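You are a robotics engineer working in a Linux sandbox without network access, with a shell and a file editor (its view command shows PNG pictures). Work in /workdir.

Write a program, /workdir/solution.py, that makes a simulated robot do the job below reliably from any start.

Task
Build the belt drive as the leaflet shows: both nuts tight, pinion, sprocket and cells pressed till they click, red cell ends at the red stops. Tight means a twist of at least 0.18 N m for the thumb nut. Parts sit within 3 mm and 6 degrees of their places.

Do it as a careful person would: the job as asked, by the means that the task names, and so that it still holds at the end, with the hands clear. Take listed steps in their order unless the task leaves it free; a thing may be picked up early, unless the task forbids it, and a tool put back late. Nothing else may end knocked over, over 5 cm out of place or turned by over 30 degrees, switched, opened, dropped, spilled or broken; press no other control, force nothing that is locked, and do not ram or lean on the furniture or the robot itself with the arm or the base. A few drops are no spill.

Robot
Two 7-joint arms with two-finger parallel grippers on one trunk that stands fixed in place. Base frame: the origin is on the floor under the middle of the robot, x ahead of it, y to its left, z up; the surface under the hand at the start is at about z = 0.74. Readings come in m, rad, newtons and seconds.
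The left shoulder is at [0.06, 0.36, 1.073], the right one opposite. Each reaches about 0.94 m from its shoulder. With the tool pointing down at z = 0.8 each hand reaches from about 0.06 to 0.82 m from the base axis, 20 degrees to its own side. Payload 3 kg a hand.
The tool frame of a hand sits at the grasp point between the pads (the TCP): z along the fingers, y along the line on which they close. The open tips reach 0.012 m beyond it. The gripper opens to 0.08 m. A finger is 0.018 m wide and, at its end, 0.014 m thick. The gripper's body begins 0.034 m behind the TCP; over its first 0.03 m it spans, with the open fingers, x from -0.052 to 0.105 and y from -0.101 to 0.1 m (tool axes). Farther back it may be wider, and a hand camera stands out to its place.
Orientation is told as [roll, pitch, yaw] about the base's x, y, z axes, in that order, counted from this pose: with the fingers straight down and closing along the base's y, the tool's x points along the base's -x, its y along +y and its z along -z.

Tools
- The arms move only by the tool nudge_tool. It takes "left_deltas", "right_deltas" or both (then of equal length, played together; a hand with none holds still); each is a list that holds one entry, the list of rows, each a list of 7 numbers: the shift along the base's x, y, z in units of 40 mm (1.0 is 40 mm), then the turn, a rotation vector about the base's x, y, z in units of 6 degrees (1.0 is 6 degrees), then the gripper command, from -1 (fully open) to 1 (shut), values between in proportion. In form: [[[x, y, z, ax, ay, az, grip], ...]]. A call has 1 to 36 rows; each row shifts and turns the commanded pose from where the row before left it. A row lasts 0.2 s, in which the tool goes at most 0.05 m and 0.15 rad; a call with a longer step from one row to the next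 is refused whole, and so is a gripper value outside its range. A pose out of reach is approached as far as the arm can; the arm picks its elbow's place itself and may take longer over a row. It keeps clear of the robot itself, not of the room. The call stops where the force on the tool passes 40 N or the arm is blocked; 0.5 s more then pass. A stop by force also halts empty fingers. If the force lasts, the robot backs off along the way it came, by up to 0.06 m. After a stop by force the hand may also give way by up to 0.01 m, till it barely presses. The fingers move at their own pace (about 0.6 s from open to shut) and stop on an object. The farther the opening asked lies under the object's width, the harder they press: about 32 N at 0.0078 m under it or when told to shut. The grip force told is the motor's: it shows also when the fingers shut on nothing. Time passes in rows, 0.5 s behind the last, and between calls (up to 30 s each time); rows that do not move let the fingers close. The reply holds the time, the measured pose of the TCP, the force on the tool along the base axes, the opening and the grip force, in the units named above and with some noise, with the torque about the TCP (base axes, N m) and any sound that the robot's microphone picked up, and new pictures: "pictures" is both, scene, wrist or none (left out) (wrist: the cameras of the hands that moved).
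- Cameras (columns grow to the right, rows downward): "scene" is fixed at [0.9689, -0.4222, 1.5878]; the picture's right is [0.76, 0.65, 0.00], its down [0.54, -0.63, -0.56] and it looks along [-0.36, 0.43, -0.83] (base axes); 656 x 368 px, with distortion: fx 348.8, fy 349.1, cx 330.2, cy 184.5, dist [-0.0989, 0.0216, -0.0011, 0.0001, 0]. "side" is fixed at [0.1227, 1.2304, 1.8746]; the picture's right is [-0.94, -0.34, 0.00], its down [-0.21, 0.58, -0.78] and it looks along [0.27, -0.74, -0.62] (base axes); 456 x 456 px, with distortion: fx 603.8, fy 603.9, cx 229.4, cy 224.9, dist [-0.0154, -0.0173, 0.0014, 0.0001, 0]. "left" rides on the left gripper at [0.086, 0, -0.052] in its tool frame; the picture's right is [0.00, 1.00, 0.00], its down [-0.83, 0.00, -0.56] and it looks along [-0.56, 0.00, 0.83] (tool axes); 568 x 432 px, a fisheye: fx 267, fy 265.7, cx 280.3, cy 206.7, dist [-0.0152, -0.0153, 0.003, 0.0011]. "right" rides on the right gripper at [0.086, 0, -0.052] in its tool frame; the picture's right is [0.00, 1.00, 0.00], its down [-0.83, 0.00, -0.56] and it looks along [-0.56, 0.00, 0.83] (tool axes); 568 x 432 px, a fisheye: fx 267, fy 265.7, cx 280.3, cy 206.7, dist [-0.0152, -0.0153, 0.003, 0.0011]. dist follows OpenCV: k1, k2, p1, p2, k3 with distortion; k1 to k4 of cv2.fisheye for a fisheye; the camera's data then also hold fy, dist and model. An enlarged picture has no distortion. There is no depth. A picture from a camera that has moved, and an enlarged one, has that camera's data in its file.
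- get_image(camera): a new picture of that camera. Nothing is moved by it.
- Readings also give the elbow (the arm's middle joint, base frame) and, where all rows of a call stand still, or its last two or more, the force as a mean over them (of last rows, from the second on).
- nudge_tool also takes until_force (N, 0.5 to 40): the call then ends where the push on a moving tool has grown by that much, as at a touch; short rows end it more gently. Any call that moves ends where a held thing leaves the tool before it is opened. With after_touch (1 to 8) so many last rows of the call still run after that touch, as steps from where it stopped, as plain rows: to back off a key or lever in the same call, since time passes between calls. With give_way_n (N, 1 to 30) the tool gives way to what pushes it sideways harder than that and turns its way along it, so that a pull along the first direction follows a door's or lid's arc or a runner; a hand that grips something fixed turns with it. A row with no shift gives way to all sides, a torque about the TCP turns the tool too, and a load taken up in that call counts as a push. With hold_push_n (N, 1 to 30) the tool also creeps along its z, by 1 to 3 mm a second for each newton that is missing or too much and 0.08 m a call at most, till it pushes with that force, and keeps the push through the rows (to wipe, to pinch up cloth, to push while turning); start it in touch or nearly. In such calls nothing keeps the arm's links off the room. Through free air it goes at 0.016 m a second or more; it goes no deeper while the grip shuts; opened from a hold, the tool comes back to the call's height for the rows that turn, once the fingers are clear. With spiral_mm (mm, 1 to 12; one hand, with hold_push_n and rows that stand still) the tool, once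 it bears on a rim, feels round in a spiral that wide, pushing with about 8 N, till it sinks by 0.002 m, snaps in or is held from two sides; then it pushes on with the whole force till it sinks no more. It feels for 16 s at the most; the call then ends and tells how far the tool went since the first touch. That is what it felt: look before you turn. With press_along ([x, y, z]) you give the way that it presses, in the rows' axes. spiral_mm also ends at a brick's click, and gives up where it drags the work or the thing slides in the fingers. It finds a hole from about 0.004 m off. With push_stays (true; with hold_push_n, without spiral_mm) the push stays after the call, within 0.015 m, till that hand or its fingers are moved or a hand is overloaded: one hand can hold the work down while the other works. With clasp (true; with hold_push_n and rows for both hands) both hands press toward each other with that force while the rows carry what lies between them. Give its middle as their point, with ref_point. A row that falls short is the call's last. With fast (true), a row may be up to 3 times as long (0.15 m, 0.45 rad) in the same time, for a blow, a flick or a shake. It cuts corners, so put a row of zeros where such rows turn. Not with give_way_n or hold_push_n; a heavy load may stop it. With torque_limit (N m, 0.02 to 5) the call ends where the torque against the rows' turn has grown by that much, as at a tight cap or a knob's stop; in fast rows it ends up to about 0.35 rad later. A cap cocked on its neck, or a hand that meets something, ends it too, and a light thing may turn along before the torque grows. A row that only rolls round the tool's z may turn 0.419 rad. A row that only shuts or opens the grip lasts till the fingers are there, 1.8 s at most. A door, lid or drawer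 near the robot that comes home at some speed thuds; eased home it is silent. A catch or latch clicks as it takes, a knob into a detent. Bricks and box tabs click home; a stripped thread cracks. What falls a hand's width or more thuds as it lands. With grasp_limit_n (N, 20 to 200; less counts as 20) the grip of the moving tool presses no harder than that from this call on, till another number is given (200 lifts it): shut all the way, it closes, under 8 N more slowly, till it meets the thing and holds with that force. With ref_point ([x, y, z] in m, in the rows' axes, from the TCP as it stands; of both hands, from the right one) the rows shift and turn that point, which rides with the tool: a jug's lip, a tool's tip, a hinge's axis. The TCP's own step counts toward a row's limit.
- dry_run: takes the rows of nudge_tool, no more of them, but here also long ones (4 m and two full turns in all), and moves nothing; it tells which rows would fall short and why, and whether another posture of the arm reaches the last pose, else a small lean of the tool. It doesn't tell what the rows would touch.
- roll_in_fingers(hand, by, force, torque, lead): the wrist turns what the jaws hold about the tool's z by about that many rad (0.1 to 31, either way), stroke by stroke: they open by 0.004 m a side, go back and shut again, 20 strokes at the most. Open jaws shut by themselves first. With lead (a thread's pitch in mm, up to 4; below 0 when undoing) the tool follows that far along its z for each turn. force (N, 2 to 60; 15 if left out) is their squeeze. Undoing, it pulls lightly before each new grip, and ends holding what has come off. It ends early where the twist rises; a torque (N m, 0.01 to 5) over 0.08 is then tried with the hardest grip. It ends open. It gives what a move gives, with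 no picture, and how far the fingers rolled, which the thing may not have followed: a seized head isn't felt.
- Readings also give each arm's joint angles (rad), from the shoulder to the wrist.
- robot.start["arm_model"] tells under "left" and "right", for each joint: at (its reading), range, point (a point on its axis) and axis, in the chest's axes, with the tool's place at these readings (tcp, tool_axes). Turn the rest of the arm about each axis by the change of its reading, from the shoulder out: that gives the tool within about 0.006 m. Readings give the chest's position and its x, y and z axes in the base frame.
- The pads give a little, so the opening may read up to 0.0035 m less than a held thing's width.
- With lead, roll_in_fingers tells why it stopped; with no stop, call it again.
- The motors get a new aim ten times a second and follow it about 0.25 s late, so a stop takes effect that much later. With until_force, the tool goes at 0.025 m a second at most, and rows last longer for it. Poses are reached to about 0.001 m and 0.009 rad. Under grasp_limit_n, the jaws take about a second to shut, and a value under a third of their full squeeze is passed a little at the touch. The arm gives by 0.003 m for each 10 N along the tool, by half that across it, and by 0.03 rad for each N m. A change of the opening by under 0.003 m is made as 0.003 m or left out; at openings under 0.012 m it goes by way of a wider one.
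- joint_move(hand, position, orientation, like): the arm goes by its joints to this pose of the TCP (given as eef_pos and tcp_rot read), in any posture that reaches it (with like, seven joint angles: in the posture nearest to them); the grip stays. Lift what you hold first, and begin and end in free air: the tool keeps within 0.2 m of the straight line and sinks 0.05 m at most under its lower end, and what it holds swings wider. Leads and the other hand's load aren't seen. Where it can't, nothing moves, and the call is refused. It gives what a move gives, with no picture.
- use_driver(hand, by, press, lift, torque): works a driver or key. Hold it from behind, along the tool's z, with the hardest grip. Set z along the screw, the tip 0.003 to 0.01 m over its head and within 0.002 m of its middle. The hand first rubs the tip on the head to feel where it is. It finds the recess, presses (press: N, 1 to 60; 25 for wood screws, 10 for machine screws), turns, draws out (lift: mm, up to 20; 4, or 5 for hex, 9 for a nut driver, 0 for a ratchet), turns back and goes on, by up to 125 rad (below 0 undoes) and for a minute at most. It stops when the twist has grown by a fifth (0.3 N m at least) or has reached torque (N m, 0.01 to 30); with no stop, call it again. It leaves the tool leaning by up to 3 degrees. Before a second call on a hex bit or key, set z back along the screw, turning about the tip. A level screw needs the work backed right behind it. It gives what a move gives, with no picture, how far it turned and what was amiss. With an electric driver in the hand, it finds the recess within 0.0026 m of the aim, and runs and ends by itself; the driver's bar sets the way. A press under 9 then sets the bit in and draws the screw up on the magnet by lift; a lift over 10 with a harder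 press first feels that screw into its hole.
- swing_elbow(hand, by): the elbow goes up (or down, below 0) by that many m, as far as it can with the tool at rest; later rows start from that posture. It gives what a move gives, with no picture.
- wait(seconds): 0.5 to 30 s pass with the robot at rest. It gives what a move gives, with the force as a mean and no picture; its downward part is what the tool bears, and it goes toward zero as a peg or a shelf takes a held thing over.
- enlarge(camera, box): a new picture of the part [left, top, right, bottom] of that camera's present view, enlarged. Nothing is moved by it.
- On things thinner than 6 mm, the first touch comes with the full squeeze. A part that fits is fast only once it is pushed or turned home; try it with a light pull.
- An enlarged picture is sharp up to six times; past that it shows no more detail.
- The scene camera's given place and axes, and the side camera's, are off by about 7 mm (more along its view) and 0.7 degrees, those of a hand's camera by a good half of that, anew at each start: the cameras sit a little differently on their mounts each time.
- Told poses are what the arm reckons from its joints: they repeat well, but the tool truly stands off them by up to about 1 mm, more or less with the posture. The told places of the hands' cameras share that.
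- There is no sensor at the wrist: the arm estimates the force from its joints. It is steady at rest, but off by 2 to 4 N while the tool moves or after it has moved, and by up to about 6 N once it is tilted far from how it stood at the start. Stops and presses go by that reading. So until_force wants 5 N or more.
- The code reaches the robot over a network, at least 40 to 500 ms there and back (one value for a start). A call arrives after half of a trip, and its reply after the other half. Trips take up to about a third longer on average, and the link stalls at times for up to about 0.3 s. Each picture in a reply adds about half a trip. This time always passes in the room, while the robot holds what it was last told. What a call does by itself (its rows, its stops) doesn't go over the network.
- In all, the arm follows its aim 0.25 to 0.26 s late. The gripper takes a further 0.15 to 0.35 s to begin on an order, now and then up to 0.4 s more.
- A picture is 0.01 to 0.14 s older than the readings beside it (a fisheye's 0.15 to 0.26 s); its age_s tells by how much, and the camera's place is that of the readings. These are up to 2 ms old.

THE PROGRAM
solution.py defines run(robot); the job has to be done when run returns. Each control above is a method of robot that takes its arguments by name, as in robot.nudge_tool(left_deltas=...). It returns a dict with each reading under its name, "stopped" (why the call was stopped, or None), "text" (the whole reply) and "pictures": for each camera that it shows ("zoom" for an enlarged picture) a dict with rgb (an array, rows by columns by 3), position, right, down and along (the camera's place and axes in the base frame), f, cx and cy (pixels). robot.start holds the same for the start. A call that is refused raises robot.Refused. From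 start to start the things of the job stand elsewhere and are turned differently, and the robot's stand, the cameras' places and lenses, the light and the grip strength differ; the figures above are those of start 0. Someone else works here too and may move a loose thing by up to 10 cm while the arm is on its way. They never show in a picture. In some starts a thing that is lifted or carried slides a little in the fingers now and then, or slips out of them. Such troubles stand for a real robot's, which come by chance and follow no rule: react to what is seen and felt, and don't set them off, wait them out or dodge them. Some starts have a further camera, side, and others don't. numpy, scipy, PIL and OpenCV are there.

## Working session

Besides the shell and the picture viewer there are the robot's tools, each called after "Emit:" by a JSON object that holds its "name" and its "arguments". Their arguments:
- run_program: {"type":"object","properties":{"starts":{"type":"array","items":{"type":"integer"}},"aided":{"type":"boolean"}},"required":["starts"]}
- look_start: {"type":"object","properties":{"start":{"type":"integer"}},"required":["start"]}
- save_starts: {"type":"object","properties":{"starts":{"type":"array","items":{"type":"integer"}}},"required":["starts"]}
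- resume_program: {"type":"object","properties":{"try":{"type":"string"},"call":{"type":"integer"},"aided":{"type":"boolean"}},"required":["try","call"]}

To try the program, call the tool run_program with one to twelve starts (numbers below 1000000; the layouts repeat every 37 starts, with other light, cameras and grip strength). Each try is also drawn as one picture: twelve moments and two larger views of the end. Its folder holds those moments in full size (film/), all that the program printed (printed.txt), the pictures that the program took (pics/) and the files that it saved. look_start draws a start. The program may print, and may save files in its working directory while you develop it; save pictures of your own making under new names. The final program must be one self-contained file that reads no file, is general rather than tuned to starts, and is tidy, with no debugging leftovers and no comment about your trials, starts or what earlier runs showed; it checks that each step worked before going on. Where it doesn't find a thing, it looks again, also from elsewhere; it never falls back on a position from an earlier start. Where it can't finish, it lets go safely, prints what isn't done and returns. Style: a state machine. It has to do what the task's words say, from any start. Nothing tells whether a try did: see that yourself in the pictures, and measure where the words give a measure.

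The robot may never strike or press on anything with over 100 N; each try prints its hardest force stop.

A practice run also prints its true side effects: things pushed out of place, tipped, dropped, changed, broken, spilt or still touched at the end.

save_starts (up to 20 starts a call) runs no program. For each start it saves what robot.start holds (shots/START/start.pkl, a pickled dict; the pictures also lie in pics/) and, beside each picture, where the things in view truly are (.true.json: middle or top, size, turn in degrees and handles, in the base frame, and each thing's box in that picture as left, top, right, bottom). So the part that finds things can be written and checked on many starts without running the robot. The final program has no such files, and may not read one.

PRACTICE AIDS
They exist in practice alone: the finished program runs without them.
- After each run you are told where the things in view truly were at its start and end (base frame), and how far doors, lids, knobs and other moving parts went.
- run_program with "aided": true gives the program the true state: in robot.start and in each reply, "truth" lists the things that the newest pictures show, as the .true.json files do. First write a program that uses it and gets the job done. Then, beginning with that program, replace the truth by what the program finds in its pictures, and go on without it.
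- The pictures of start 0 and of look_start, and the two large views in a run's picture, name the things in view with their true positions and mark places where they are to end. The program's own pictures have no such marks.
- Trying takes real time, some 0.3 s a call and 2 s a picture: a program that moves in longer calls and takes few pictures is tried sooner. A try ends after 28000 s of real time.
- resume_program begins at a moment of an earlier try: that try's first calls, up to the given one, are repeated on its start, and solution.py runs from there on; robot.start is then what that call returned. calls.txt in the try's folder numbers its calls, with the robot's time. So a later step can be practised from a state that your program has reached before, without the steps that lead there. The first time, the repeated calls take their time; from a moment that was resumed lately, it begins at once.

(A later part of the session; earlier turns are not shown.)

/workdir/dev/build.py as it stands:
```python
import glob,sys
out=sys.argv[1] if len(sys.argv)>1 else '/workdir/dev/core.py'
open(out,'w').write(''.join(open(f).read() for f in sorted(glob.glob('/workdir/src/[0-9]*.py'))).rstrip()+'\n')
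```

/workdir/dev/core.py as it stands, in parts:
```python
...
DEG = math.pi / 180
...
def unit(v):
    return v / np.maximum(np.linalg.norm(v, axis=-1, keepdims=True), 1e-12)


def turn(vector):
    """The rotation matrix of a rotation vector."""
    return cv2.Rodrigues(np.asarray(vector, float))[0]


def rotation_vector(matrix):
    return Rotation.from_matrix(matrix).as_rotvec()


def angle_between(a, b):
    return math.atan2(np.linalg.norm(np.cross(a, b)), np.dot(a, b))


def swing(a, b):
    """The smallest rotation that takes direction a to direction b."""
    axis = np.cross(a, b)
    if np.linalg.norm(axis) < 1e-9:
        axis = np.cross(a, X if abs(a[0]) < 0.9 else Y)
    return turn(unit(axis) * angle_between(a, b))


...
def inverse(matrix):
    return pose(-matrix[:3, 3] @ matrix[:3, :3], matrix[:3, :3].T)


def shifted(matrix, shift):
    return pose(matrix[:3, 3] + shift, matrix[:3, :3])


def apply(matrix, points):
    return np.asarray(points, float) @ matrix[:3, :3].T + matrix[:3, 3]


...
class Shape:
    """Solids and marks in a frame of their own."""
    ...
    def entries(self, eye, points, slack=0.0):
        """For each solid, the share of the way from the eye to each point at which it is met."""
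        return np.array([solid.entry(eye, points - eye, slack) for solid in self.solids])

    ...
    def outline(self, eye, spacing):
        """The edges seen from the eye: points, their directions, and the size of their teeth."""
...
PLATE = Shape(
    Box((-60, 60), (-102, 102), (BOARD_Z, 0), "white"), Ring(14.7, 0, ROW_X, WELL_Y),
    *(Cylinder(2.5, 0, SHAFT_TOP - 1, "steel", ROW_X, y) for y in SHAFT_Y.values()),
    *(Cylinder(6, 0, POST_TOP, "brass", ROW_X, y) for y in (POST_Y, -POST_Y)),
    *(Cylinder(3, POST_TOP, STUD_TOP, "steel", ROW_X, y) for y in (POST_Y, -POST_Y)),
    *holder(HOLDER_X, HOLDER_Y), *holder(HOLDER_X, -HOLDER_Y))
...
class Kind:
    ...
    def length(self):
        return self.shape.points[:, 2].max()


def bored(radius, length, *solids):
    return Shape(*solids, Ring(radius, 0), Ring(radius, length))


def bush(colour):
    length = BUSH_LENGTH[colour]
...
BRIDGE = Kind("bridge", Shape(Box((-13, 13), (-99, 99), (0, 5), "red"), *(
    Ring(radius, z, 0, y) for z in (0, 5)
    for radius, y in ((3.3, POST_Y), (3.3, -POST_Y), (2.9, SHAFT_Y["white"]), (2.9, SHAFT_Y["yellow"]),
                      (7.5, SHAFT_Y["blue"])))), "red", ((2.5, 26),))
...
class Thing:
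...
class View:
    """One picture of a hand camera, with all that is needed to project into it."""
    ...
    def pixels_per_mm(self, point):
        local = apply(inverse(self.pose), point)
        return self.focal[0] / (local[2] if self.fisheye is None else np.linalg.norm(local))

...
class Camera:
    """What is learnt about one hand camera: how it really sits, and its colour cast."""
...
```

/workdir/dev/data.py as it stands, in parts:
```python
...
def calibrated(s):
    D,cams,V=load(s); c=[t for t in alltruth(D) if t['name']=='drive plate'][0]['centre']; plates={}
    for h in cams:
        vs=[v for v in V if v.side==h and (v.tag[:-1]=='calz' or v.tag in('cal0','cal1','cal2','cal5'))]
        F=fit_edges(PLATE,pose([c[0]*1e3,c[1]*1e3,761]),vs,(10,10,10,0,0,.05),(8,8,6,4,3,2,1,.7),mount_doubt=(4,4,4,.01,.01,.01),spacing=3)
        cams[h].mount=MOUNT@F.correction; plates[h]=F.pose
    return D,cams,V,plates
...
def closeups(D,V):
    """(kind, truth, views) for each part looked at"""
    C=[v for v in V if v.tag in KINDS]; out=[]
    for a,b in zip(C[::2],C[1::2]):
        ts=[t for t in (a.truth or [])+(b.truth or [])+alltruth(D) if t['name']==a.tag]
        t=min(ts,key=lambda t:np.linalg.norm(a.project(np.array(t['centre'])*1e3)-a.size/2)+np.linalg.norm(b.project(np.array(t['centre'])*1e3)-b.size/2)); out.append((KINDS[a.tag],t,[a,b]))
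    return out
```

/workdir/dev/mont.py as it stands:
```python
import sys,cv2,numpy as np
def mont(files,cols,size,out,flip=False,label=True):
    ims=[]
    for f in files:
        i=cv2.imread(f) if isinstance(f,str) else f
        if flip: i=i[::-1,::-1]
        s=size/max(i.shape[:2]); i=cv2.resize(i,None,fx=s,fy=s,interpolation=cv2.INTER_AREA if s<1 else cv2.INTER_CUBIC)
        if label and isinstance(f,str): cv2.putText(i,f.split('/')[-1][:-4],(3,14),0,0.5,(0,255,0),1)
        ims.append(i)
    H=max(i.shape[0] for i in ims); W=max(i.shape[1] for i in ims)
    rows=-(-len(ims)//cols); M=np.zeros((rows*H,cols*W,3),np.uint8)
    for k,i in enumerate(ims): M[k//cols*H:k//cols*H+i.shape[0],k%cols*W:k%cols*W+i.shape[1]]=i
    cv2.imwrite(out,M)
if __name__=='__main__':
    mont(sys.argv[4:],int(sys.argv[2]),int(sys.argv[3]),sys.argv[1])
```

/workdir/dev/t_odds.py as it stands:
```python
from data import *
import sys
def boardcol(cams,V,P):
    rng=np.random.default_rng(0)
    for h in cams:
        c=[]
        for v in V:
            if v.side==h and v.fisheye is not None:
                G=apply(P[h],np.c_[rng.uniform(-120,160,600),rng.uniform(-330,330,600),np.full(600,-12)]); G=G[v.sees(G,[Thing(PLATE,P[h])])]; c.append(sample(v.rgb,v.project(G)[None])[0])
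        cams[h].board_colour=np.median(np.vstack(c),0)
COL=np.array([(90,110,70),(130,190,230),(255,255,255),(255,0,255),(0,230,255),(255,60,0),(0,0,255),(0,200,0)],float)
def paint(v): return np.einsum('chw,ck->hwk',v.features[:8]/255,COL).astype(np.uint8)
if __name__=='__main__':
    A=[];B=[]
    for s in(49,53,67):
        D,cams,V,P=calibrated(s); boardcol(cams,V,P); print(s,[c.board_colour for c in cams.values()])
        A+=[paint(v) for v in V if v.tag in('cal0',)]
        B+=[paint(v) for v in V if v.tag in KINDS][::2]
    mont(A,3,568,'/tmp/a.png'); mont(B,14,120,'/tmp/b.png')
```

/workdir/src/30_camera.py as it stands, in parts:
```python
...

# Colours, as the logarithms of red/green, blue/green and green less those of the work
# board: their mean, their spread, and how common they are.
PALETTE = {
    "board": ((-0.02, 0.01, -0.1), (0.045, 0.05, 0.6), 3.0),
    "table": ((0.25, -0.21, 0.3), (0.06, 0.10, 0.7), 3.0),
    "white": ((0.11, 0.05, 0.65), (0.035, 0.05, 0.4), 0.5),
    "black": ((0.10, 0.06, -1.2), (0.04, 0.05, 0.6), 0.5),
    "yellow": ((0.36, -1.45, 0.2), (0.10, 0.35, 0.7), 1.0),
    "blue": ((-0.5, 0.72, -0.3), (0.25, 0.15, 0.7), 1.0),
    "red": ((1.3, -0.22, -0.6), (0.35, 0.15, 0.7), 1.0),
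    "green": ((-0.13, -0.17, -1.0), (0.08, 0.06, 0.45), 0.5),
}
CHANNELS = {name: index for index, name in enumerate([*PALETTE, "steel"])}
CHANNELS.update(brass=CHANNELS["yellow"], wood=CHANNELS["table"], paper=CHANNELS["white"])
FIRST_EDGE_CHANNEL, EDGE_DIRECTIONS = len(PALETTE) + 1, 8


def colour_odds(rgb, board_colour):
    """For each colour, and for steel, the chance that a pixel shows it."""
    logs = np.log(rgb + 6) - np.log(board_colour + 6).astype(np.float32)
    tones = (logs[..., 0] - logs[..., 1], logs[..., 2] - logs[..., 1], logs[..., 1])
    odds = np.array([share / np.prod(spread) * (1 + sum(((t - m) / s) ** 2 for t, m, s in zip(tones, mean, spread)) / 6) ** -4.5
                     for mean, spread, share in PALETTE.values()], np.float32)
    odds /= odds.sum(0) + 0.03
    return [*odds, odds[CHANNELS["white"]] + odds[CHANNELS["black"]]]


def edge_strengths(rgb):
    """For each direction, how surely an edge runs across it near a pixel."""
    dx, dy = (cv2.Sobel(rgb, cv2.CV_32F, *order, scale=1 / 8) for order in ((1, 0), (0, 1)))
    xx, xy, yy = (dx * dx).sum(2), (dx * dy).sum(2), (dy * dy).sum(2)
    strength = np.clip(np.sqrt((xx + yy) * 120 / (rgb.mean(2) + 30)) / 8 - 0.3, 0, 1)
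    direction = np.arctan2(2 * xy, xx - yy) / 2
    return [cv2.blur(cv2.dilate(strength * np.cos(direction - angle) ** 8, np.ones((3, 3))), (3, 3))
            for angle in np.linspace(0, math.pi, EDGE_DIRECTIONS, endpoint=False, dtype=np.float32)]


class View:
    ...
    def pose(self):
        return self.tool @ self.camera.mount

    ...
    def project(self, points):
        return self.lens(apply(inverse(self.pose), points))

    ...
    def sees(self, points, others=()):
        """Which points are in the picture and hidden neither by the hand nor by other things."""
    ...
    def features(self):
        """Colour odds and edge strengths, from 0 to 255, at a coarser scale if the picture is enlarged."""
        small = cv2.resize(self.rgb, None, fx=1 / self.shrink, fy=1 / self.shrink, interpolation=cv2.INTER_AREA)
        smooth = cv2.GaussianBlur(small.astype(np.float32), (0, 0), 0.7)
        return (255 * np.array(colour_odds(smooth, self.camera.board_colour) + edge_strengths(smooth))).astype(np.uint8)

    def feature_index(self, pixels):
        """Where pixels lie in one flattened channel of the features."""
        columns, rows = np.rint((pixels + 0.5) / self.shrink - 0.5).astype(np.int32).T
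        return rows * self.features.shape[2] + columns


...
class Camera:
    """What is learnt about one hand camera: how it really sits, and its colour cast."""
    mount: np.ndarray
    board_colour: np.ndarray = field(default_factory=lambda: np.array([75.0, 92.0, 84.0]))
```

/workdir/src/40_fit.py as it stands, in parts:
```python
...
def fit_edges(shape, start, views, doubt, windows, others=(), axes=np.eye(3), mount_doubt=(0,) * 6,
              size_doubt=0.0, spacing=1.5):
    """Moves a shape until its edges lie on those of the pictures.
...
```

View /tmp/a.png

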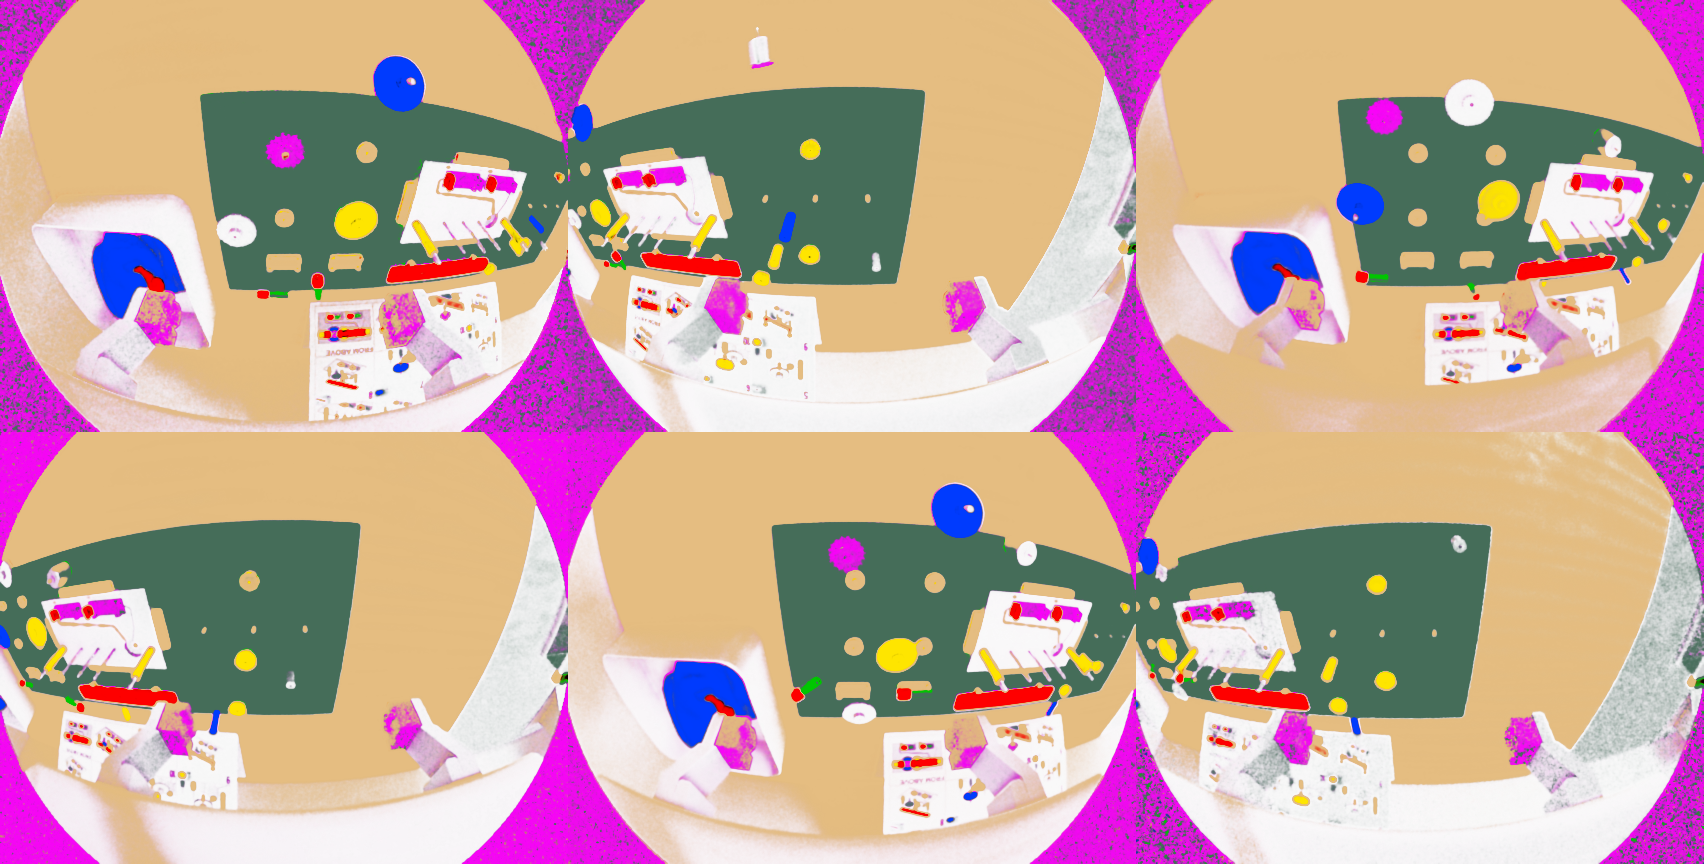

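View /tmp/b.png

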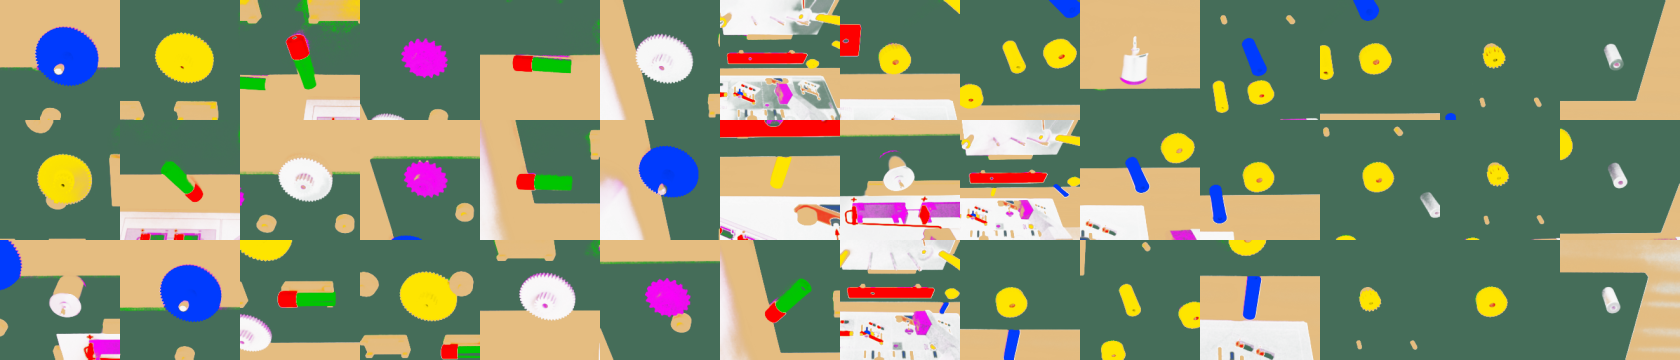

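```bash
cd /workdir; python3 - <<'E'
s=open('src/30_camera.py').read()
a=s.index('# Colours, as'); b=s.index('def edge_strengths')
s=s[:a]+'''# Colours, as the logarithms of red/green, blue/green and green less those of the work
# board: their mean, their spread, and how common they are.  Glare has entries of its own.
PALETTE = [
    ("board", (-0.02, 0.01, -0.25), (0.045, 0.05, 0.45), 3.0),
    ("table", (0.24, -0.18, 0.3), (0.05, 0.07, 0.7), 3.0),
    ("table", (0.29, -0.35, 0.3), (0.05, 0.07, 0.6), 0.4),
    ("white", (0.11, 0.05, 0.65), (0.035, 0.05, 0.4), 0.5),
    ("white", (0.06, 0.09, 1.1), (0.04, 0.06, 0.2), 0.2),
    ("black", (0.10, 0.06, -1.2), (0.04, 0.05, 0.6), 0.5),
    ("yellow", (0.36, -1.45, 0.2), (0.10, 0.35, 0.7), 1.0),
    ("yellow", (0.18, -0.75, 1.0), (0.10, 0.22, 0.25), 0.3),
    ("blue", (-0.5, 0.72, -0.3), (0.25, 0.15, 0.7), 1.0),
    ("red", (1.3, -0.22, -0.6), (0.35, 0.15, 0.7), 1.0),
    ("green", (-0.13, -0.17, -1.0), (0.08, 0.06, 0.45), 0.5),
]
COLOURS = ["board", "table", "white", "black", "yellow", "blue", "red", "green", "steel"]
CHANNELS = {name: index for index, name in enumerate(COLOURS)}
CHANNELS.update(brass=CHANNELS["yellow"], wood=CHANNELS["table"], paper=CHANNELS["white"])
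EDGE_DIRECTIONS = 8


def colour_odds(rgb, board_colour):
    """For each colour the chance that a pixel shows it; steel shows as white or black."""
    logs = np.log(rgb + 6) - np.log(board_colour + 6).astype(np.float32)
    tones = (logs[..., 0] - logs[..., 1], logs[..., 2] - logs[..., 1], logs[..., 1])
    odds = np.zeros((len(COLOURS), *rgb.shape[:2]), np.float32)
    for name, mean, spread, share in PALETTE:
        distance = sum(((tone - m) / s) ** 2 for tone, m, s in zip(tones, mean, spread))
        odds[CHANNELS[name]] += share / math.prod(spread) * (1 + distance / 6) ** -4.5
    odds /= odds.sum(0) + 0.03
    odds[CHANNELS["steel"]] = odds[CHANNELS["white"]] + odds[CHANNELS["black"]]
    return list(odds)


'''+s[b:]
s=s.replace("np.array([75.0, 92.0, 84.0])","np.array([78.0, 86.0, 74.0])")
open('src/30_camera.py','w').write(s)
E
cat > src/45_search.py <<'E'
# ------------------------------------------------------------------ searching by looks

def grid(xs, ys, zs):
    return np.stack(np.meshgrid(xs, ys, zs, indexing="ij"), -1).astype(float)


def sunflower(count):
    """Points spread evenly over the unit disc."""
    radii, angles = np.sqrt((np.arange(count) + 0.5) / count), 2.39996 * np.arange(count)
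    return np.c_[radii * np.cos(angles), radii * np.sin(angles)]


def template(shape, place, view, others):
    """What a shape at this place should show: channels, pixels, and weights that sum up its looks.

    Its colours count for it inside its outline and against it just outside, and its edges
    count for it.  The last result is the share of the shape that is in sight.
    """
    eye, rim = apply(inverse(place), view.eye), max(4.0, 0.1 * shape.reach)
    facing = swing(Z, unit(shape.middle - eye))[:, :2].T
    probes = shape.middle + (shape.reach + rim) * sunflower(350) @ facing
    core, body, halo = (shape.entries(eye, probes, slack) for slack in (0.5, -0.3 * rim, -rim))
    inside = np.isfinite(core.min(0))
    outside = np.isfinite(halo.min(0)) & ~np.isfinite(body.min(0))
    colours = np.array([CHANNELS[solid.colour] for solid in shape.solids])
    edge, tangents, _ = shape.outline(eye, 0.2 * shape.reach)
    points = apply(place, np.vstack([eye + (probes - eye)[inside] * core.min(0)[inside, None], probes[outside], edge]))
    pixels, seen = view.project(points), view.sees(points, others)
    dx, dy = (view.project(apply(place, edge + 0.1 * tangents)) - pixels[len(pixels) - len(edge):]).T
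    directions = np.rint(np.arctan2(dx, -dy) / math.pi * EDGE_DIRECTIONS).astype(int) % EDGE_DIRECTIONS
    channels = np.concatenate([colours[core.argmin(0)[inside]], colours[halo.argmin(0)[outside]],
                               len(COLOURS) + directions])
    group = np.repeat([0, 1, 2], [inside.sum(), outside.sum(), len(edge)])[seen]
    weights = (np.array([0.6, -0.6, 0.4]) / np.maximum(np.bincount(group, minlength=3), 5))[group]
    return channels[seen], pixels[seen], weights / 255, np.mean(seen)


def looks(shape, place, shifts, views, others):
    """How much the pictures look like the shape, from 0 to 1, at each of some small shifts of its place."""
    total, sight = np.zeros(len(shifts)), 0.0
    middle = apply(place, shape.middle)
    for view in views:
        channels, pixels, weights, share = template(shape, place, view, others)
        if share > 0.3:
            moves = view.feature_index(view.project(middle + shifts) - view.project(middle))
            index = channels * view.features[0].size + view.feature_index(pixels)
            total += share * (view.features.take(index + moves[:, None], mode="clip") @ weights)
            sight += share
    return total / max(sight, 0.6)


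def best_places(shape, places, shifts, views, others, count=1):
    """The best few of some rough places, each at its best shift."""
    scores = np.array([looks(shape, place, shifts, views, others) for place in places])
    return [shifted(places[index], shifts[scores[index].argmax()]) for index in np.argsort(-scores.max(1))[:count]]


def attitudes(kind):
    """The ways in which a part may stand, lean or lie."""
    if kind is BRIDGE:
        return [turn(Z * bearing) for bearing in np.arange(0, math.tau, 4 * DEG)]
    tilts = [tilt * DEG for tilt in (0, 15, 30, 55, 75, 90, 105, 125, 155, 180) if tilt <= 90 or not kind.reversible]
    return [turn(Z * bearing) @ turn(Y * tilt) for tilt in tilts for bearing in np.linspace(
        0, math.tau, max(1, round(math.tau * math.sin(tilt) * kind.shape.reach / 8)), endpoint=False)]


def resting(kind, attitude, spot):
    """The place of a part with its middle over the spot and its lowest point level with it."""
    offsets = (kind.shape.points - kind.shape.middle) @ attitude.T
    return pose(spot - offsets[:, 2].min() * Z - attitude @ kind.shape.middle, attitude)


@dataclass
class Sighting:
    pose: np.ndarray
    score: float


def settle(kind, start, views, others, doubt=4.0):
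    """Fits a part from a rough place and judges the result, from 0 to 1."""
    lean = min(0.3, 1.5 * doubt / kind.shape.reach)
    fit = fit_edges(kind.shape, start, views, (doubt, doubt, doubt, lean, lean, lean if kind is BRIDGE else 0),
                    [doubt * share for share in (1, 0.7, 0.5)] + [1, 0.6], others, start[:3, :3])
    likeness = looks(kind.shape, fit.pose, np.zeros((1, 3)), views, others)[0]
    return Sighting(fit.pose, 0.6 * likeness + 0.4 * fit.support)


def search(kind, spot, views, others, radius=9):
    """Looks for a part that rests, in any attitude, round a spot on the ground or a little above it."""
    steps = np.arange(-radius, radius + 1, 3)
    shifts = grid(steps, steps, (0, 4.5, 9, 16)).reshape(-1, 3)
    places = [resting(kind, attitude, spot) for attitude in attitudes(kind)]
    starts = best_places(kind.shape, places, shifts, views, others, 3)
    return max((settle(kind, start, views, others) for start in starts), key=lambda sighting: sighting.score)


class Overview:
    """The colours that several pictures agree on, over a grid of points just above the ground."""
    CELL_SIZE = 4

    def __init__(self, views, points, others):
        self.points, flat = points, points.reshape(-1, 3)
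        total, count = np.zeros((len(COLOURS), len(flat)), np.float32), np.zeros(len(flat))
        for view in views:
            seen = view.sees(flat, others)
            colours = view.features[:len(COLOURS)].reshape(len(COLOURS), -1)
            total[:, seen] += np.log(colours[:, view.feature_index(view.project(flat[seen]))] / 255 + 0.1)
            count += seen
        self.agreed = ((np.exp(total / np.maximum(count, 1)) - 0.1) * (count > 0)).reshape(-1, *points.shape[:3])

    def spots(self, colour, free):
        """The middles of patches of a colour where the ground is free, the clearest first."""
        patches = ndimage.gaussian_filter(self.agreed[CHANNELS[colour]].max(-1) * free, 1.3)
        labels, count = ndimage.label(patches > 0.3)
        middles = ndimage.center_of_mass(patches, labels, range(1, count + 1))
        strengths = ndimage.maximum(patches, labels, range(1, count + 1))
        return [self.points[round(i), round(j), 0] for _, (i, j) in sorted(zip(strengths, middles), reverse=True)]


E
cd dev; python3 build.py; cat > t_search.py <<'E'
from data import *
from t_odds import boardcol
import sys
rng=np.random.default_rng(1)
for s in map(int,sys.argv[1:]):
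    D,cams,V,P=calibrated(s); boardcol(cams,V,P); ims=[]
    for k,t,vs in closeups(D,V):
        c=np.array(t['centre'])*1e3; h=vs[0].side; oth=[Thing(PLATE,P[h])]
        spot=np.r_[c[:2]+rng.uniform(-6,6,2),740]
        nat=[v for v in V if v.side==h and v.tag in('cal0','cal1')]
        out=[]
        for views in(nat,vs):
            t0=time.time(); S=search(k,spot,views,oth); 
            out.append(f'{apply(S.pose,k.shape.middle)-c} tilt {angle_between(S.pose[:3,2],Z)/DEG:5.1f} sc {S.score:.2f} t {time.time()-t0:.1f}'.ljust(56))
        print(s,k.name.ljust(12),'%3d'%t['tilt'],*out)
E
python3 t_search.py 49 53
```

```text
49 blue gear     12 [ 0.3   1.95 -4.05] tilt  11.7 sc 0.92 t 1.1             [0.17 0.29 0.48] tilt  12.4 sc 0.83 t 1.3               
49 yellow gear    0 [-1.54 -0.92 -6.62] tilt 174.3 sc 0.90 t 1.1             [  0.33  -0.03 -11.22] tilt 169.7 sc 0.80 t 0.8         
49 cell           0 [-0.79 -0.96 -1.27] tilt  87.3 sc 0.81 t 0.7             [ 0.78  0.08 -0.67] tilt  89.2 sc 0.81 t 0.7            
49 sprocket       0 [ -1.58   0.72 -11.12] tilt 172.5 sc 0.62 t 0.6          [-4.08  0.53 -5.94] tilt 168.0 sc 0.62 t 0.7            
49 cell           0 [-4.18  0.93  2.67] tilt 101.6 sc 0.71 t 0.7             [ 0.74  0.25 -0.68] tilt  89.2 sc 0.81 t 0.9            
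49 white gear     0 [-1.61  0.12  0.68] tilt   1.8 sc 0.87 t 0.9             [ 0.58  0.77 -0.48] tilt   2.7 sc 0.77 t 0.7            
49 bridge         0 [ 0.48 -0.9  -1.84] tilt   3.1 sc 0.92 t 1.0             [-0.38  0.7  -0.07] tilt   0.5 sc 0.98 t 0.8            
49 thumb nut      0 [-0.38 -0.02 -0.96] tilt   2.4 sc 0.92 t 0.4             [-0.03  0.42 -0.2 ] tilt   1.7 sc 0.95 t 0.6            
49 yellow bush    0 [-0.72  0.26 -0.79] tilt   0.6 sc 0.93 t 0.3             [-0.52  0.77 -0.49] tilt   0.2 sc 0.97 t 0.3            
49 motor         90 [-1.03 -1.45 -6.02] tilt  87.4 sc 0.74 t 0.7             [-1.38  0.56 -0.34] tilt  89.2 sc 0.61 t 0.8            
49 blue bush      0 [-0.86  0.03 -0.43] tilt   0.6 sc 0.91 t 0.3             [-0.73  0.79 -0.33] tilt   0.2 sc 0.97 t 0.4            
49 thumb nut      0 [-0.59  0.09 -0.72] tilt   1.9 sc 0.92 t 0.6             [-0.68  0.8   0.61] tilt   0.4 sc 0.98 t 0.7            
49 pinion         0 [-0.62 -0.62 -1.25] tilt   8.3 sc 0.92 t 0.2             [-0.51  0.24  0.17] tilt   4.9 sc 0.91 t 0.3            
49 white bush     0 [-1.44 -0.02 -0.31] tilt   1.4 sc 0.77 t 0.3             [-0.23  0.46 -0.84] tilt   0.3 sc 0.94 t 0.4            
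53 yellow gear   11 [ 0.85 -0.65 -9.18] tilt 168.4 sc 0.89 t 1.4             [ 1.6  -0.02 -9.39] tilt 164.5 sc 0.82 t 1.1            
53 cell          22 [ 3.37 -0.65 -7.95] tilt 112.7 sc 0.72 t 0.8             [ 0.33 -0.01  0.58] tilt 110.4 sc 0.84 t 0.9            
53 white gear     0 [ 0.28  0.5  -8.41] tilt 174.4 sc 0.90 t 0.9             [-0.47  0.22 -7.75] tilt 174.8 sc 0.78 t 1.0            
53 sprocket       0 [-0.02  1.56  1.54] tilt   0.4 sc 0.70 t 0.8             [0.04 0.54 0.5 ] tilt   2.5 sc 0.71 t 0.9               
53 cell           0 [-1.14  1.56 -0.76] tilt  94.0 sc 0.79 t 0.8             [ 0.06  0.74 -0.37] tilt  88.4 sc 0.77 t 0.9            
53 blue gear      0 [-0.69  0.4  -0.55] tilt   0.5 sc 0.87 t 1.3             [ 0.63  0.57 -1.25] tilt   0.6 sc 0.88 t 1.4            
53 yellow bush   90 [ 0.88 -0.08  1.41] tilt  77.5 sc 0.84 t 0.8             [ 0.84 -0.89  0.41] tilt  85.7 sc 0.73 t 0.6            
53 motor          0 [ 0.39 -0.03  1.33] tilt   5.4 sc 0.54 t 1.7             [ 0.65 -0.14  0.61] tilt   0.9 sc 0.59 t 1.7            
53 bridge         0 [ 0.86 -1.91 -0.21] tilt   3.3 sc 0.93 t 1.0             [ 0.25 -0.5   1.21] tilt   1.1 sc 0.97 t 1.2            
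53 blue bush      0 [ 1.54 -1.21 -1.1 ] tilt   2.4 sc 0.85 t 0.4             [ 0.47 -0.21  0.58] tilt   0.3 sc 0.95 t 0.5            
53 thumb nut      0 [ 0.68 -0.89 -0.06] tilt   2.1 sc 0.91 t 0.6             [ 0.32 -0.25  1.52] tilt   0.8 sc 0.97 t 0.7            
53 thumb nut      0 [ 0.84 -0.58 -0.22] tilt   3.1 sc 0.90 t 0.6             [ 0.87 -0.26  1.05] tilt   1.6 sc 0.95 t 0.7            
53 pinion         0 [-0.57  0.02  0.85] tilt  13.8 sc 0.84 t 0.3             [0.28 0.36 1.17] tilt   4.4 sc 0.88 t 0.3               
53 white bush     0 [ 0.06 -0.4   0.03] tilt   1.9 sc 0.66 t 0.3             [ 0.62 -0.19  0.65] tilt   0.4 sc 0.88 t 0.4            
```

```bash
cd /workdir; cat > src/50_arm.py <<'E'
# ---------------------------------------------------------------------------- the robot

POINTING_DOWN = np.diag([-1.0, 1.0, -1.0])
FULL_OPENING = 80


class Trouble(Exception):
    """Something did not go as planned."""


def attitude_of(tilt, yaw):
    """The tool's rotation when it is yawed about the vertical and then tilted."""
    return turn(tilt) @ turn(Z * yaw) @ POINTING_DOWN


def wrapped(angle):
    return (angle + math.pi) % math.tau - math.pi


class Link:
    """The line to the robot; it keeps the latest readings and counts the clicks that are heard."""

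    def __init__(self, robot):
        self.robot, self.readings, self.clicks = robot, dict(robot.start), 0

    def call(self, control, **arguments):
        try:
            reply = getattr(self.robot, control)(**arguments)
        except self.robot.Refused as refusal:
            raise Trouble(f"{control} was refused: {refusal}") from refusal
        self.readings.update(reply)
        self.clicks += any(line.startswith("heard:") and "snap" in line for line in reply["text"].splitlines())
        return reply


class Arm:
    """One arm with its gripper and hand camera."""
    UPPER_ARM, FOREARM, WRIST_OFFSET, WRIST_HEIGHT = 326.6, 392.8, 88, 207
    LONGEST_STRETCH = 708

    def __init__(self, link, name):
        self.link, self.name, self.side = link, name, 1 if name == "left" else -1
        model = link.readings["arm_model"][name]
        self.shoulder = 1000 * np.add(link.readings["chest position"], model["point"][1])
        self.roll_middle, self.roll_reach = np.mean(model["range"][6]), np.ptp(model["range"][6]) / 2
        self.asked_opening = FULL_OPENING
        self.picture = link.call("get_image", camera=name)["pictures"][name]
        axes = np.transpose([self.picture[axis] for axis in ("right", "down", "along")])
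        told = pose(1000 * np.asarray(self.picture["position"]), Rotation.from_matrix(axes).as_matrix())
        self.camera = Camera(inverse(self.pose) @ told)

    def reading(self, what):
        return np.asarray(self.link.readings[f"{self.name}_{what}"], float)

    @property
    def pose(self):
        rotation = Rotation.from_euler("xyz", self.reading("tcp_rot")).as_matrix() @ POINTING_DOWN
        return pose(1000 * self.reading("eef_pos"), rotation)

    @property
    def opening(self):
        return 1000 * float(self.reading("width"))

    def view(self, picture=None):
        return View(picture or self.picture, self.camera, self.pose, self.opening)

    def look(self):
        return self.view(self.link.call("get_image", camera=self.name)["pictures"][self.name])

    def look_closely(self, points, border=10):
        """An enlarged picture of some points and a border round them."""
        wide = self.view()
        pixels, border = wide.project(points), border * wide.pixels_per_mm(np.mean(points, axis=0))
        half = min(max(np.ptp(pixels, axis=0).max() / 2 + border, 48), 200)
        middle = np.clip((pixels.min(0) + pixels.max(0)) / 2, half, wide.size - half)
        box = [*(middle - half), *(middle + half)]
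        return self.view(self.link.call("enlarge", camera=self.name, box=[float(x) for x in box])["pictures"]["zoom"])

    def posture(self, tools):
        """For tool poses, with the elbow up: the arm's stretch, the wrist's bend and its roll from mid-range."""
        x, y, z = (tools[..., :3, axis] for axis in range(3))
        top = tools[..., :3, 3] - self.WRIST_HEIGHT * z - self.shoulder
        outward = unit(top * (1, 1, 0))
        for _ in range(3):
            wrist = top - self.WRIST_OFFSET * outward
            stretch, line = np.linalg.norm(wrist, axis=-1, keepdims=True), unit(wrist)
            cosine = (self.FOREARM ** 2 + stretch ** 2 - self.UPPER_ARM ** 2) / (2 * self.FOREARM * stretch)
            droop = np.arccos(np.clip(cosine, -1, 1)) + 12 * DEG
            forearm = line * np.cos(droop) + unit(line * line[..., 2:] - Z) * np.sin(droop)
            along = (forearm * z).sum(-1, keepdims=True)
            outward = unit(forearm - along * z)
        roll = self.side * np.arctan2(-(outward * y).sum(-1), -(outward * x).sum(-1))
        return stretch[..., 0], np.arccos(along[..., 0]), wrapped(roll - self.roll_middle)

    def tilt_and_yaw(self, tool, roll):
        """A pose's tilt, and its yaw counted on in the way that the wrist's roll allows."""
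        tilt = swing(-Z, tool[:3, 2])
        level = tilt.T @ tool[:3, :3] @ POINTING_DOWN
        dx, dy, _ = tool[:3, 3] - self.shoulder
        guess = math.atan2(dy, dx) + self.side * roll
        return rotation_vector(tilt), guess + wrapped(math.atan2(level[1, 0], level[0, 0]) - guess)

    def route(self, goals, pace=40.0):
        """Poses, one for each row, along straight lines through the goals, easing off at each."""
        poses = [self.pose]
        tilt, yaw = self.tilt_and_yaw(poses[0], self.reading("joint angles")[6])
        for goal in goals:
            start = poses[-1]
            new_tilt, new_yaw = self.tilt_and_yaw(goal, self.roll_middle + self.posture(goal)[2])
            if abs(wrapped(new_yaw - yaw)) < 0.2:
                new_yaw = yaw + wrapped(new_yaw - yaw)
            shift = goal[:3, 3] - start[:3, 3]
            size = max(np.linalg.norm(shift) / pace, (np.linalg.norm(new_tilt - tilt) + abs(new_yaw - yaw)) / 0.14)
            count = math.ceil(size + min(2.0, 6 * size) + 1e-6)
            speeds = np.minimum(np.minimum(np.arange(count) + 1, count - np.arange(count)), 3)
            for share in np.cumsum(speeds) / speeds.sum():
                attitude = attitude_of(tilt + share * (new_tilt - tilt), yaw + share * (new_yaw - yaw))
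                poses.append(pose(start[:3, 3] + share * shift, attitude))
            tilt, yaw = new_tilt, new_yaw
        return poses

    def rows(self, poses):
        grip = 1 - 2 * self.asked_opening / FULL_OPENING
        return [[*map(float, (b[:3, 3] - a[:3, 3]) / 40), *map(float, rotation_vector(b[:3, :3] @ a[:3, :3].T) / (6 * DEG)),
                 float(grip)] for a, b in itertools.pairwise(poses)]

    def nudge(self, poses, **options):
        """Moves the tool along the poses; gives the last reply."""
        rows = self.rows(poses)
        for first in range(0, len(rows), 36):
            reply = self.link.call("nudge_tool", **{f"{self.name}_deltas": [rows[first:first + 36]]}, **options)
            if reply["stopped"]:
                break
        return reply

    def can_reach(self, goal):
        """Asks the robot whether the arm can follow the straight way to a goal."""
        poses = self.route([goal])
        rows = self.rows(poses[:-1:math.ceil(len(poses) / 30)] + poses[-1:])
        return self.link.call("dry_run", **{f"{self.name}_deltas": [rows]})

    def miss(self, goal):
        """How far the tool is off a pose, a turn counting by what it does 60 mm away."""
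        error = inverse(goal) @ self.pose
        return np.linalg.norm(error[:3, 3]) + 60 * np.linalg.norm(rotation_vector(error[:3, :3]))

    def move(self, *goals, tolerance=2.0, pace=40.0):
        """Moves through free air, and corrects the last pose till it is met."""
        for _ in range(4):
            reply = self.nudge(self.route(goals, pace))
            if reply["stopped"]:
                raise Trouble(f"the {self.name} arm was stopped: {reply['stopped']}")
            if self.miss(goals[-1]) < tolerance:
                return
            goals = goals[-1:]
        if self.miss(goals[-1]) > 3 * tolerance + 2:
            raise Trouble(f"the {self.name} arm did not reach its goal")

    def feel_towards(self, goal, force=6):
        """Moves slowly; tells whether something was touched on the way."""
        return bool(self.nudge(self.route([goal], 5.0), until_force=force)["stopped"])

    def push_down(self, force, **options):
        return self.nudge([self.pose] * 6, hold_push_n=force, press_along=[0, 0, -1], **options)

    def set_fingers(self, opening):
        self.asked_opening = min(opening, FULL_OPENING)
        self.nudge([self.pose] * 2)


E
python3 - <<'E'
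s=open('/workdir/src/45_search.py').read()
a=s.index('def resting'); 
s=s[:a]+'''def resting(kind, attitude, spot):
    """The place of a part with its coloured portion over the spot and its lowest point level with it."""
    offsets = (kind.shape.points - kind.anchor) @ attitude.T
    return pose(spot - offsets[:, 2].min() * Z - attitude @ kind.anchor, attitude)


@dataclass
class Sighting:
    pose: np.ndarray
    score: float


def judge(kind, fit, views, others):
    """How well a fitted part agrees with the pictures, from 0 to 1."""
    return Sighting(fit.pose, 0.6 * looks(kind.shape, fit.pose, np.zeros((1, 3)), views, others)[0] + 0.4 * fit.support)


def settle(kind, start, views, others, doubt=4.0, may_lean=True):
    """Fits a part from a rough place."""
    lean = min(0.3, 1.5 * doubt / kind.shape.reach) * may_lean
    spread = (doubt, doubt, doubt, lean, lean, 0.1 if kind is BRIDGE else 0)
    windows = [doubt * share for share in (1, 0.7, 0.5) if doubt * share > 1] + [1, 0.6, 0.6]
    return judge(kind, fit_edges(kind.shape, start, views, spread, windows, others, start[:3, :3]), views, others)


class Overview:
    """The colours that several pictures agree on, over a grid of points just above the ground."""
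    SPACING = 4

    def __init__(self, views, points, others=()):
        self.points, flat = points, points.reshape(-1, 3)
        total, count = np.zeros((len(COLOURS), len(flat)), np.float32), np.zeros(len(flat))
        for view in views:
            seen = view.sees(flat, others)
            colours = view.features[:len(COLOURS)].reshape(len(COLOURS), -1)
            total[:, seen] += np.log(colours[:, view.feature_index(view.project(flat[seen]))] / 255 + 0.1)
            count += seen
        agreed = (np.exp(total / np.maximum(count, 1)) - 0.1) * (count > 0)
        self.agreed = agreed.reshape(-1, *points.shape[:3]).max(-1)

    def patches(self, colour, free=True):
        """The points of each patch of a colour where the ground is free, the largest first."""
        labels, count = ndimage.label(ndimage.gaussian_filter(self.agreed[CHANNELS[colour]] * free, 0.8) > 0.3)
        return sorted((self.points[labels == label, 0] for label in range(1, count + 1)), key=len, reverse=True)


'''
open('/workdir/src/45_search.py','w').write(s)
s=open('/workdir/src/20_kit.py').read()
s=s.replace('''        return self.shape.points[:, 2].max()

''','''        return self.shape.points[:, 2].max()

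    @functools.cached_property
    def anchor(self):
        """The middle of the first solid that has the part's main colour."""
        return next(Shape(solid).middle for solid in self.shape.solids if solid.colour == self.colour)

''',1)
open('/workdir/src/20_kit.py','w').write(s)
E
cat > dev/rec.py <<'E'


# ---- development only: record everything
import pickle, time
class Recorder:
    def __init__(s, robot):
        s.robot, s.start, s.Refused, s.n, s.t0 = robot, robot.start, robot.Refused, 0, time.time()
        s.f = open('log.pkl', 'wb'); s.put('start', {}, robot.start)
    def put(s, name, k, r):
        r = dict(r)
        if r.get('pictures'): r['pictures'] = {c: {**p, 'rgb': cv2.imencode('.png', np.asarray(p['rgb']))[1]} for c, p in r['pictures'].items()}
        pickle.dump((name, k, r, time.time() - s.t0, time.process_time()), s.f); s.f.flush()
    def __getattr__(s, name):
        def call(**k):
            r = getattr(s.robot, name)(**k); s.n += 1; s.put(name, k, r); return r
        return call
E
cat > /tmp/collect.py <<'E'
def run(robot):
    robot=Recorder(robot); link=Link(robot); arms=[Arm(link,n) for n in('left','right')]
    tool=lambda p,pitch=0,yaw=0: pose(p,attitude_of(Y*pitch*DEG,yaw*DEG))
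    for a in arms: a.move(tool((560,170*a.side,1020)))
    views=[a.look() for a in arms]
    board=Overview(views,grid(np.arange(350,1000,4),np.arange(-600,600,4),[749])).patches('board')[0]
    (x,y),size,ang=cv2.minAreaRect(board[:,:2].astype(np.float32)); c=np.array([x-22,y,0]); print(c,size,ang)
    P=pose(c+Z*761)
    arms[1].move(tool((400,-400,1020)))
    for a in arms:
        s=a.side
        for dx,dy,z,pi,yaw,zoom in [(-200,200,960,0,0,0),(-80,340,960,0,0,0),(60,320,950,12,0,0),(70,150,950,12,0,0),(-90,100,970,0,0,1),(20,60,900,0,-75,1),(-10,0,880,-20,0,1),(20,0,920,22,0,1),(20,-60,900,0,75,1)]:
            T=tool(c+(dx,dy*s,z),pi,yaw*s)
            try: a.move(T)
            except Trouble as e: print(e,dx,dy)
            if z>930: a.look()
            if zoom: a.look_closely(apply(P,PLATE.points))
        a.move(tool(c+(-150,200*s,1000)),tool((400,400*s,1020)))
    rng=np.random.default_rng(int(link.readings['time_s']*100))
    for i in range(40):
        a=arms[i%2]; az=rng.uniform(0,7)
        T=pose(c+(rng.uniform(-200,230),a.side*rng.uniform(-90,350),rng.uniform(760,850)),attitude_of(rng.uniform(0,55)*DEG*np.array([np.cos(az),np.sin(az),0]),rng.uniform(0,7)))
        r=a.can_reach(T); robot.put('probe',dict(T=T,side=a.name),r)
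E
python3 dev/build.py; cat dev/core.py dev/rec.py /tmp/collect.py > solution.py; python3 -c "import ast;ast.parse(open('/workdir/solution.py').read())"
```

```text
(no output)
```

Emit:
{"name": "run_program", "arguments": {"starts": [0]}}

```text
start 0: the program ran to its end; ended at 91 s after 90 calls; force stops 0; side effects: none; picture: runs/016_start0/film.png
truly, at the start (base frame, m): can motor middle [0.558, 0.167, 0.771], turned 162.0 degrees; white bush middle [0.649, 0.286, 0.762], turned 85.0 degrees; white gear middle [0.701, -0.258, 0.757], turned -87.0 degrees; yellow bush middle [0.736, 0.08, 0.766], turned -179.0 degrees; yellow gear middle [0.799, -0.095, 0.757], turned -116.0 degrees; blue bush middle [0.773, 0.218, 0.77], turned -54.0 degrees; blue gear middle [0.518, -0.183, 0.763], turned -2.0 degrees; gear bridge middle [0.78, 0.043, 0.761], turned -90.0 degrees; motor pinion middle [0.595, 0.268, 0.762], turned -90.0 degrees; thumb nut middle [0.696, 0.224, 0.756], turned -13.0 degrees; thumb nut middle [0.769, 0.262, 0.756], turned 117.0 degrees; chain sprocket middle [0.564, -0.275, 0.756], turned -89.0 degrees; cell middle [0.877, -0.18, 0.747], turned 83.0 degrees; cell middle [0.82, -0.283, 0.756], turned 29.0 degrees; drive plate middle [0.658, 0.043, 0.792], turned -90.0 degrees; belt drive work board middle [0.68, 0.043, 0.751], turned -90.0 degrees
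truly, at the end (base frame, m): can motor middle [0.558, 0.167, 0.771], turned 162.0 degrees; white bush middle [0.649, 0.286, 0.762], turned 85.0 degrees; white gear middle [0.701, -0.258, 0.757], turned -87.0 degrees; yellow bush middle [0.736, 0.08, 0.766], turned -179.0 degrees; yellow gear middle [0.799, -0.095, 0.757], turned -116.0 degrees; blue bush middle [0.773, 0.218, 0.77], turned -54.0 degrees; blue gear middle [0.518, -0.183, 0.763], turned -2.0 degrees; gear bridge middle [0.78, 0.043, 0.761], turned -90.0 degrees; motor pinion middle [0.595, 0.268, 0.762], turned -90.0 degrees; thumb nut middle [0.696, 0.224, 0.756], turned -13.0 degrees; thumb nut middle [0.769, 0.262, 0.756], turned 117.0 degrees; chain sprocket middle [0.564, -0.275, 0.756], turned -89.0 degrees; cell middle [0.877, -0.18, 0.747], turned 83.0 degrees; cell middle [0.82, -0.283, 0.756], turned 29.0 degrees
[656.77624512  46.28649902   0.        ] (286.61883544921875, 678.9148559570312) 0.7206636071205139
```

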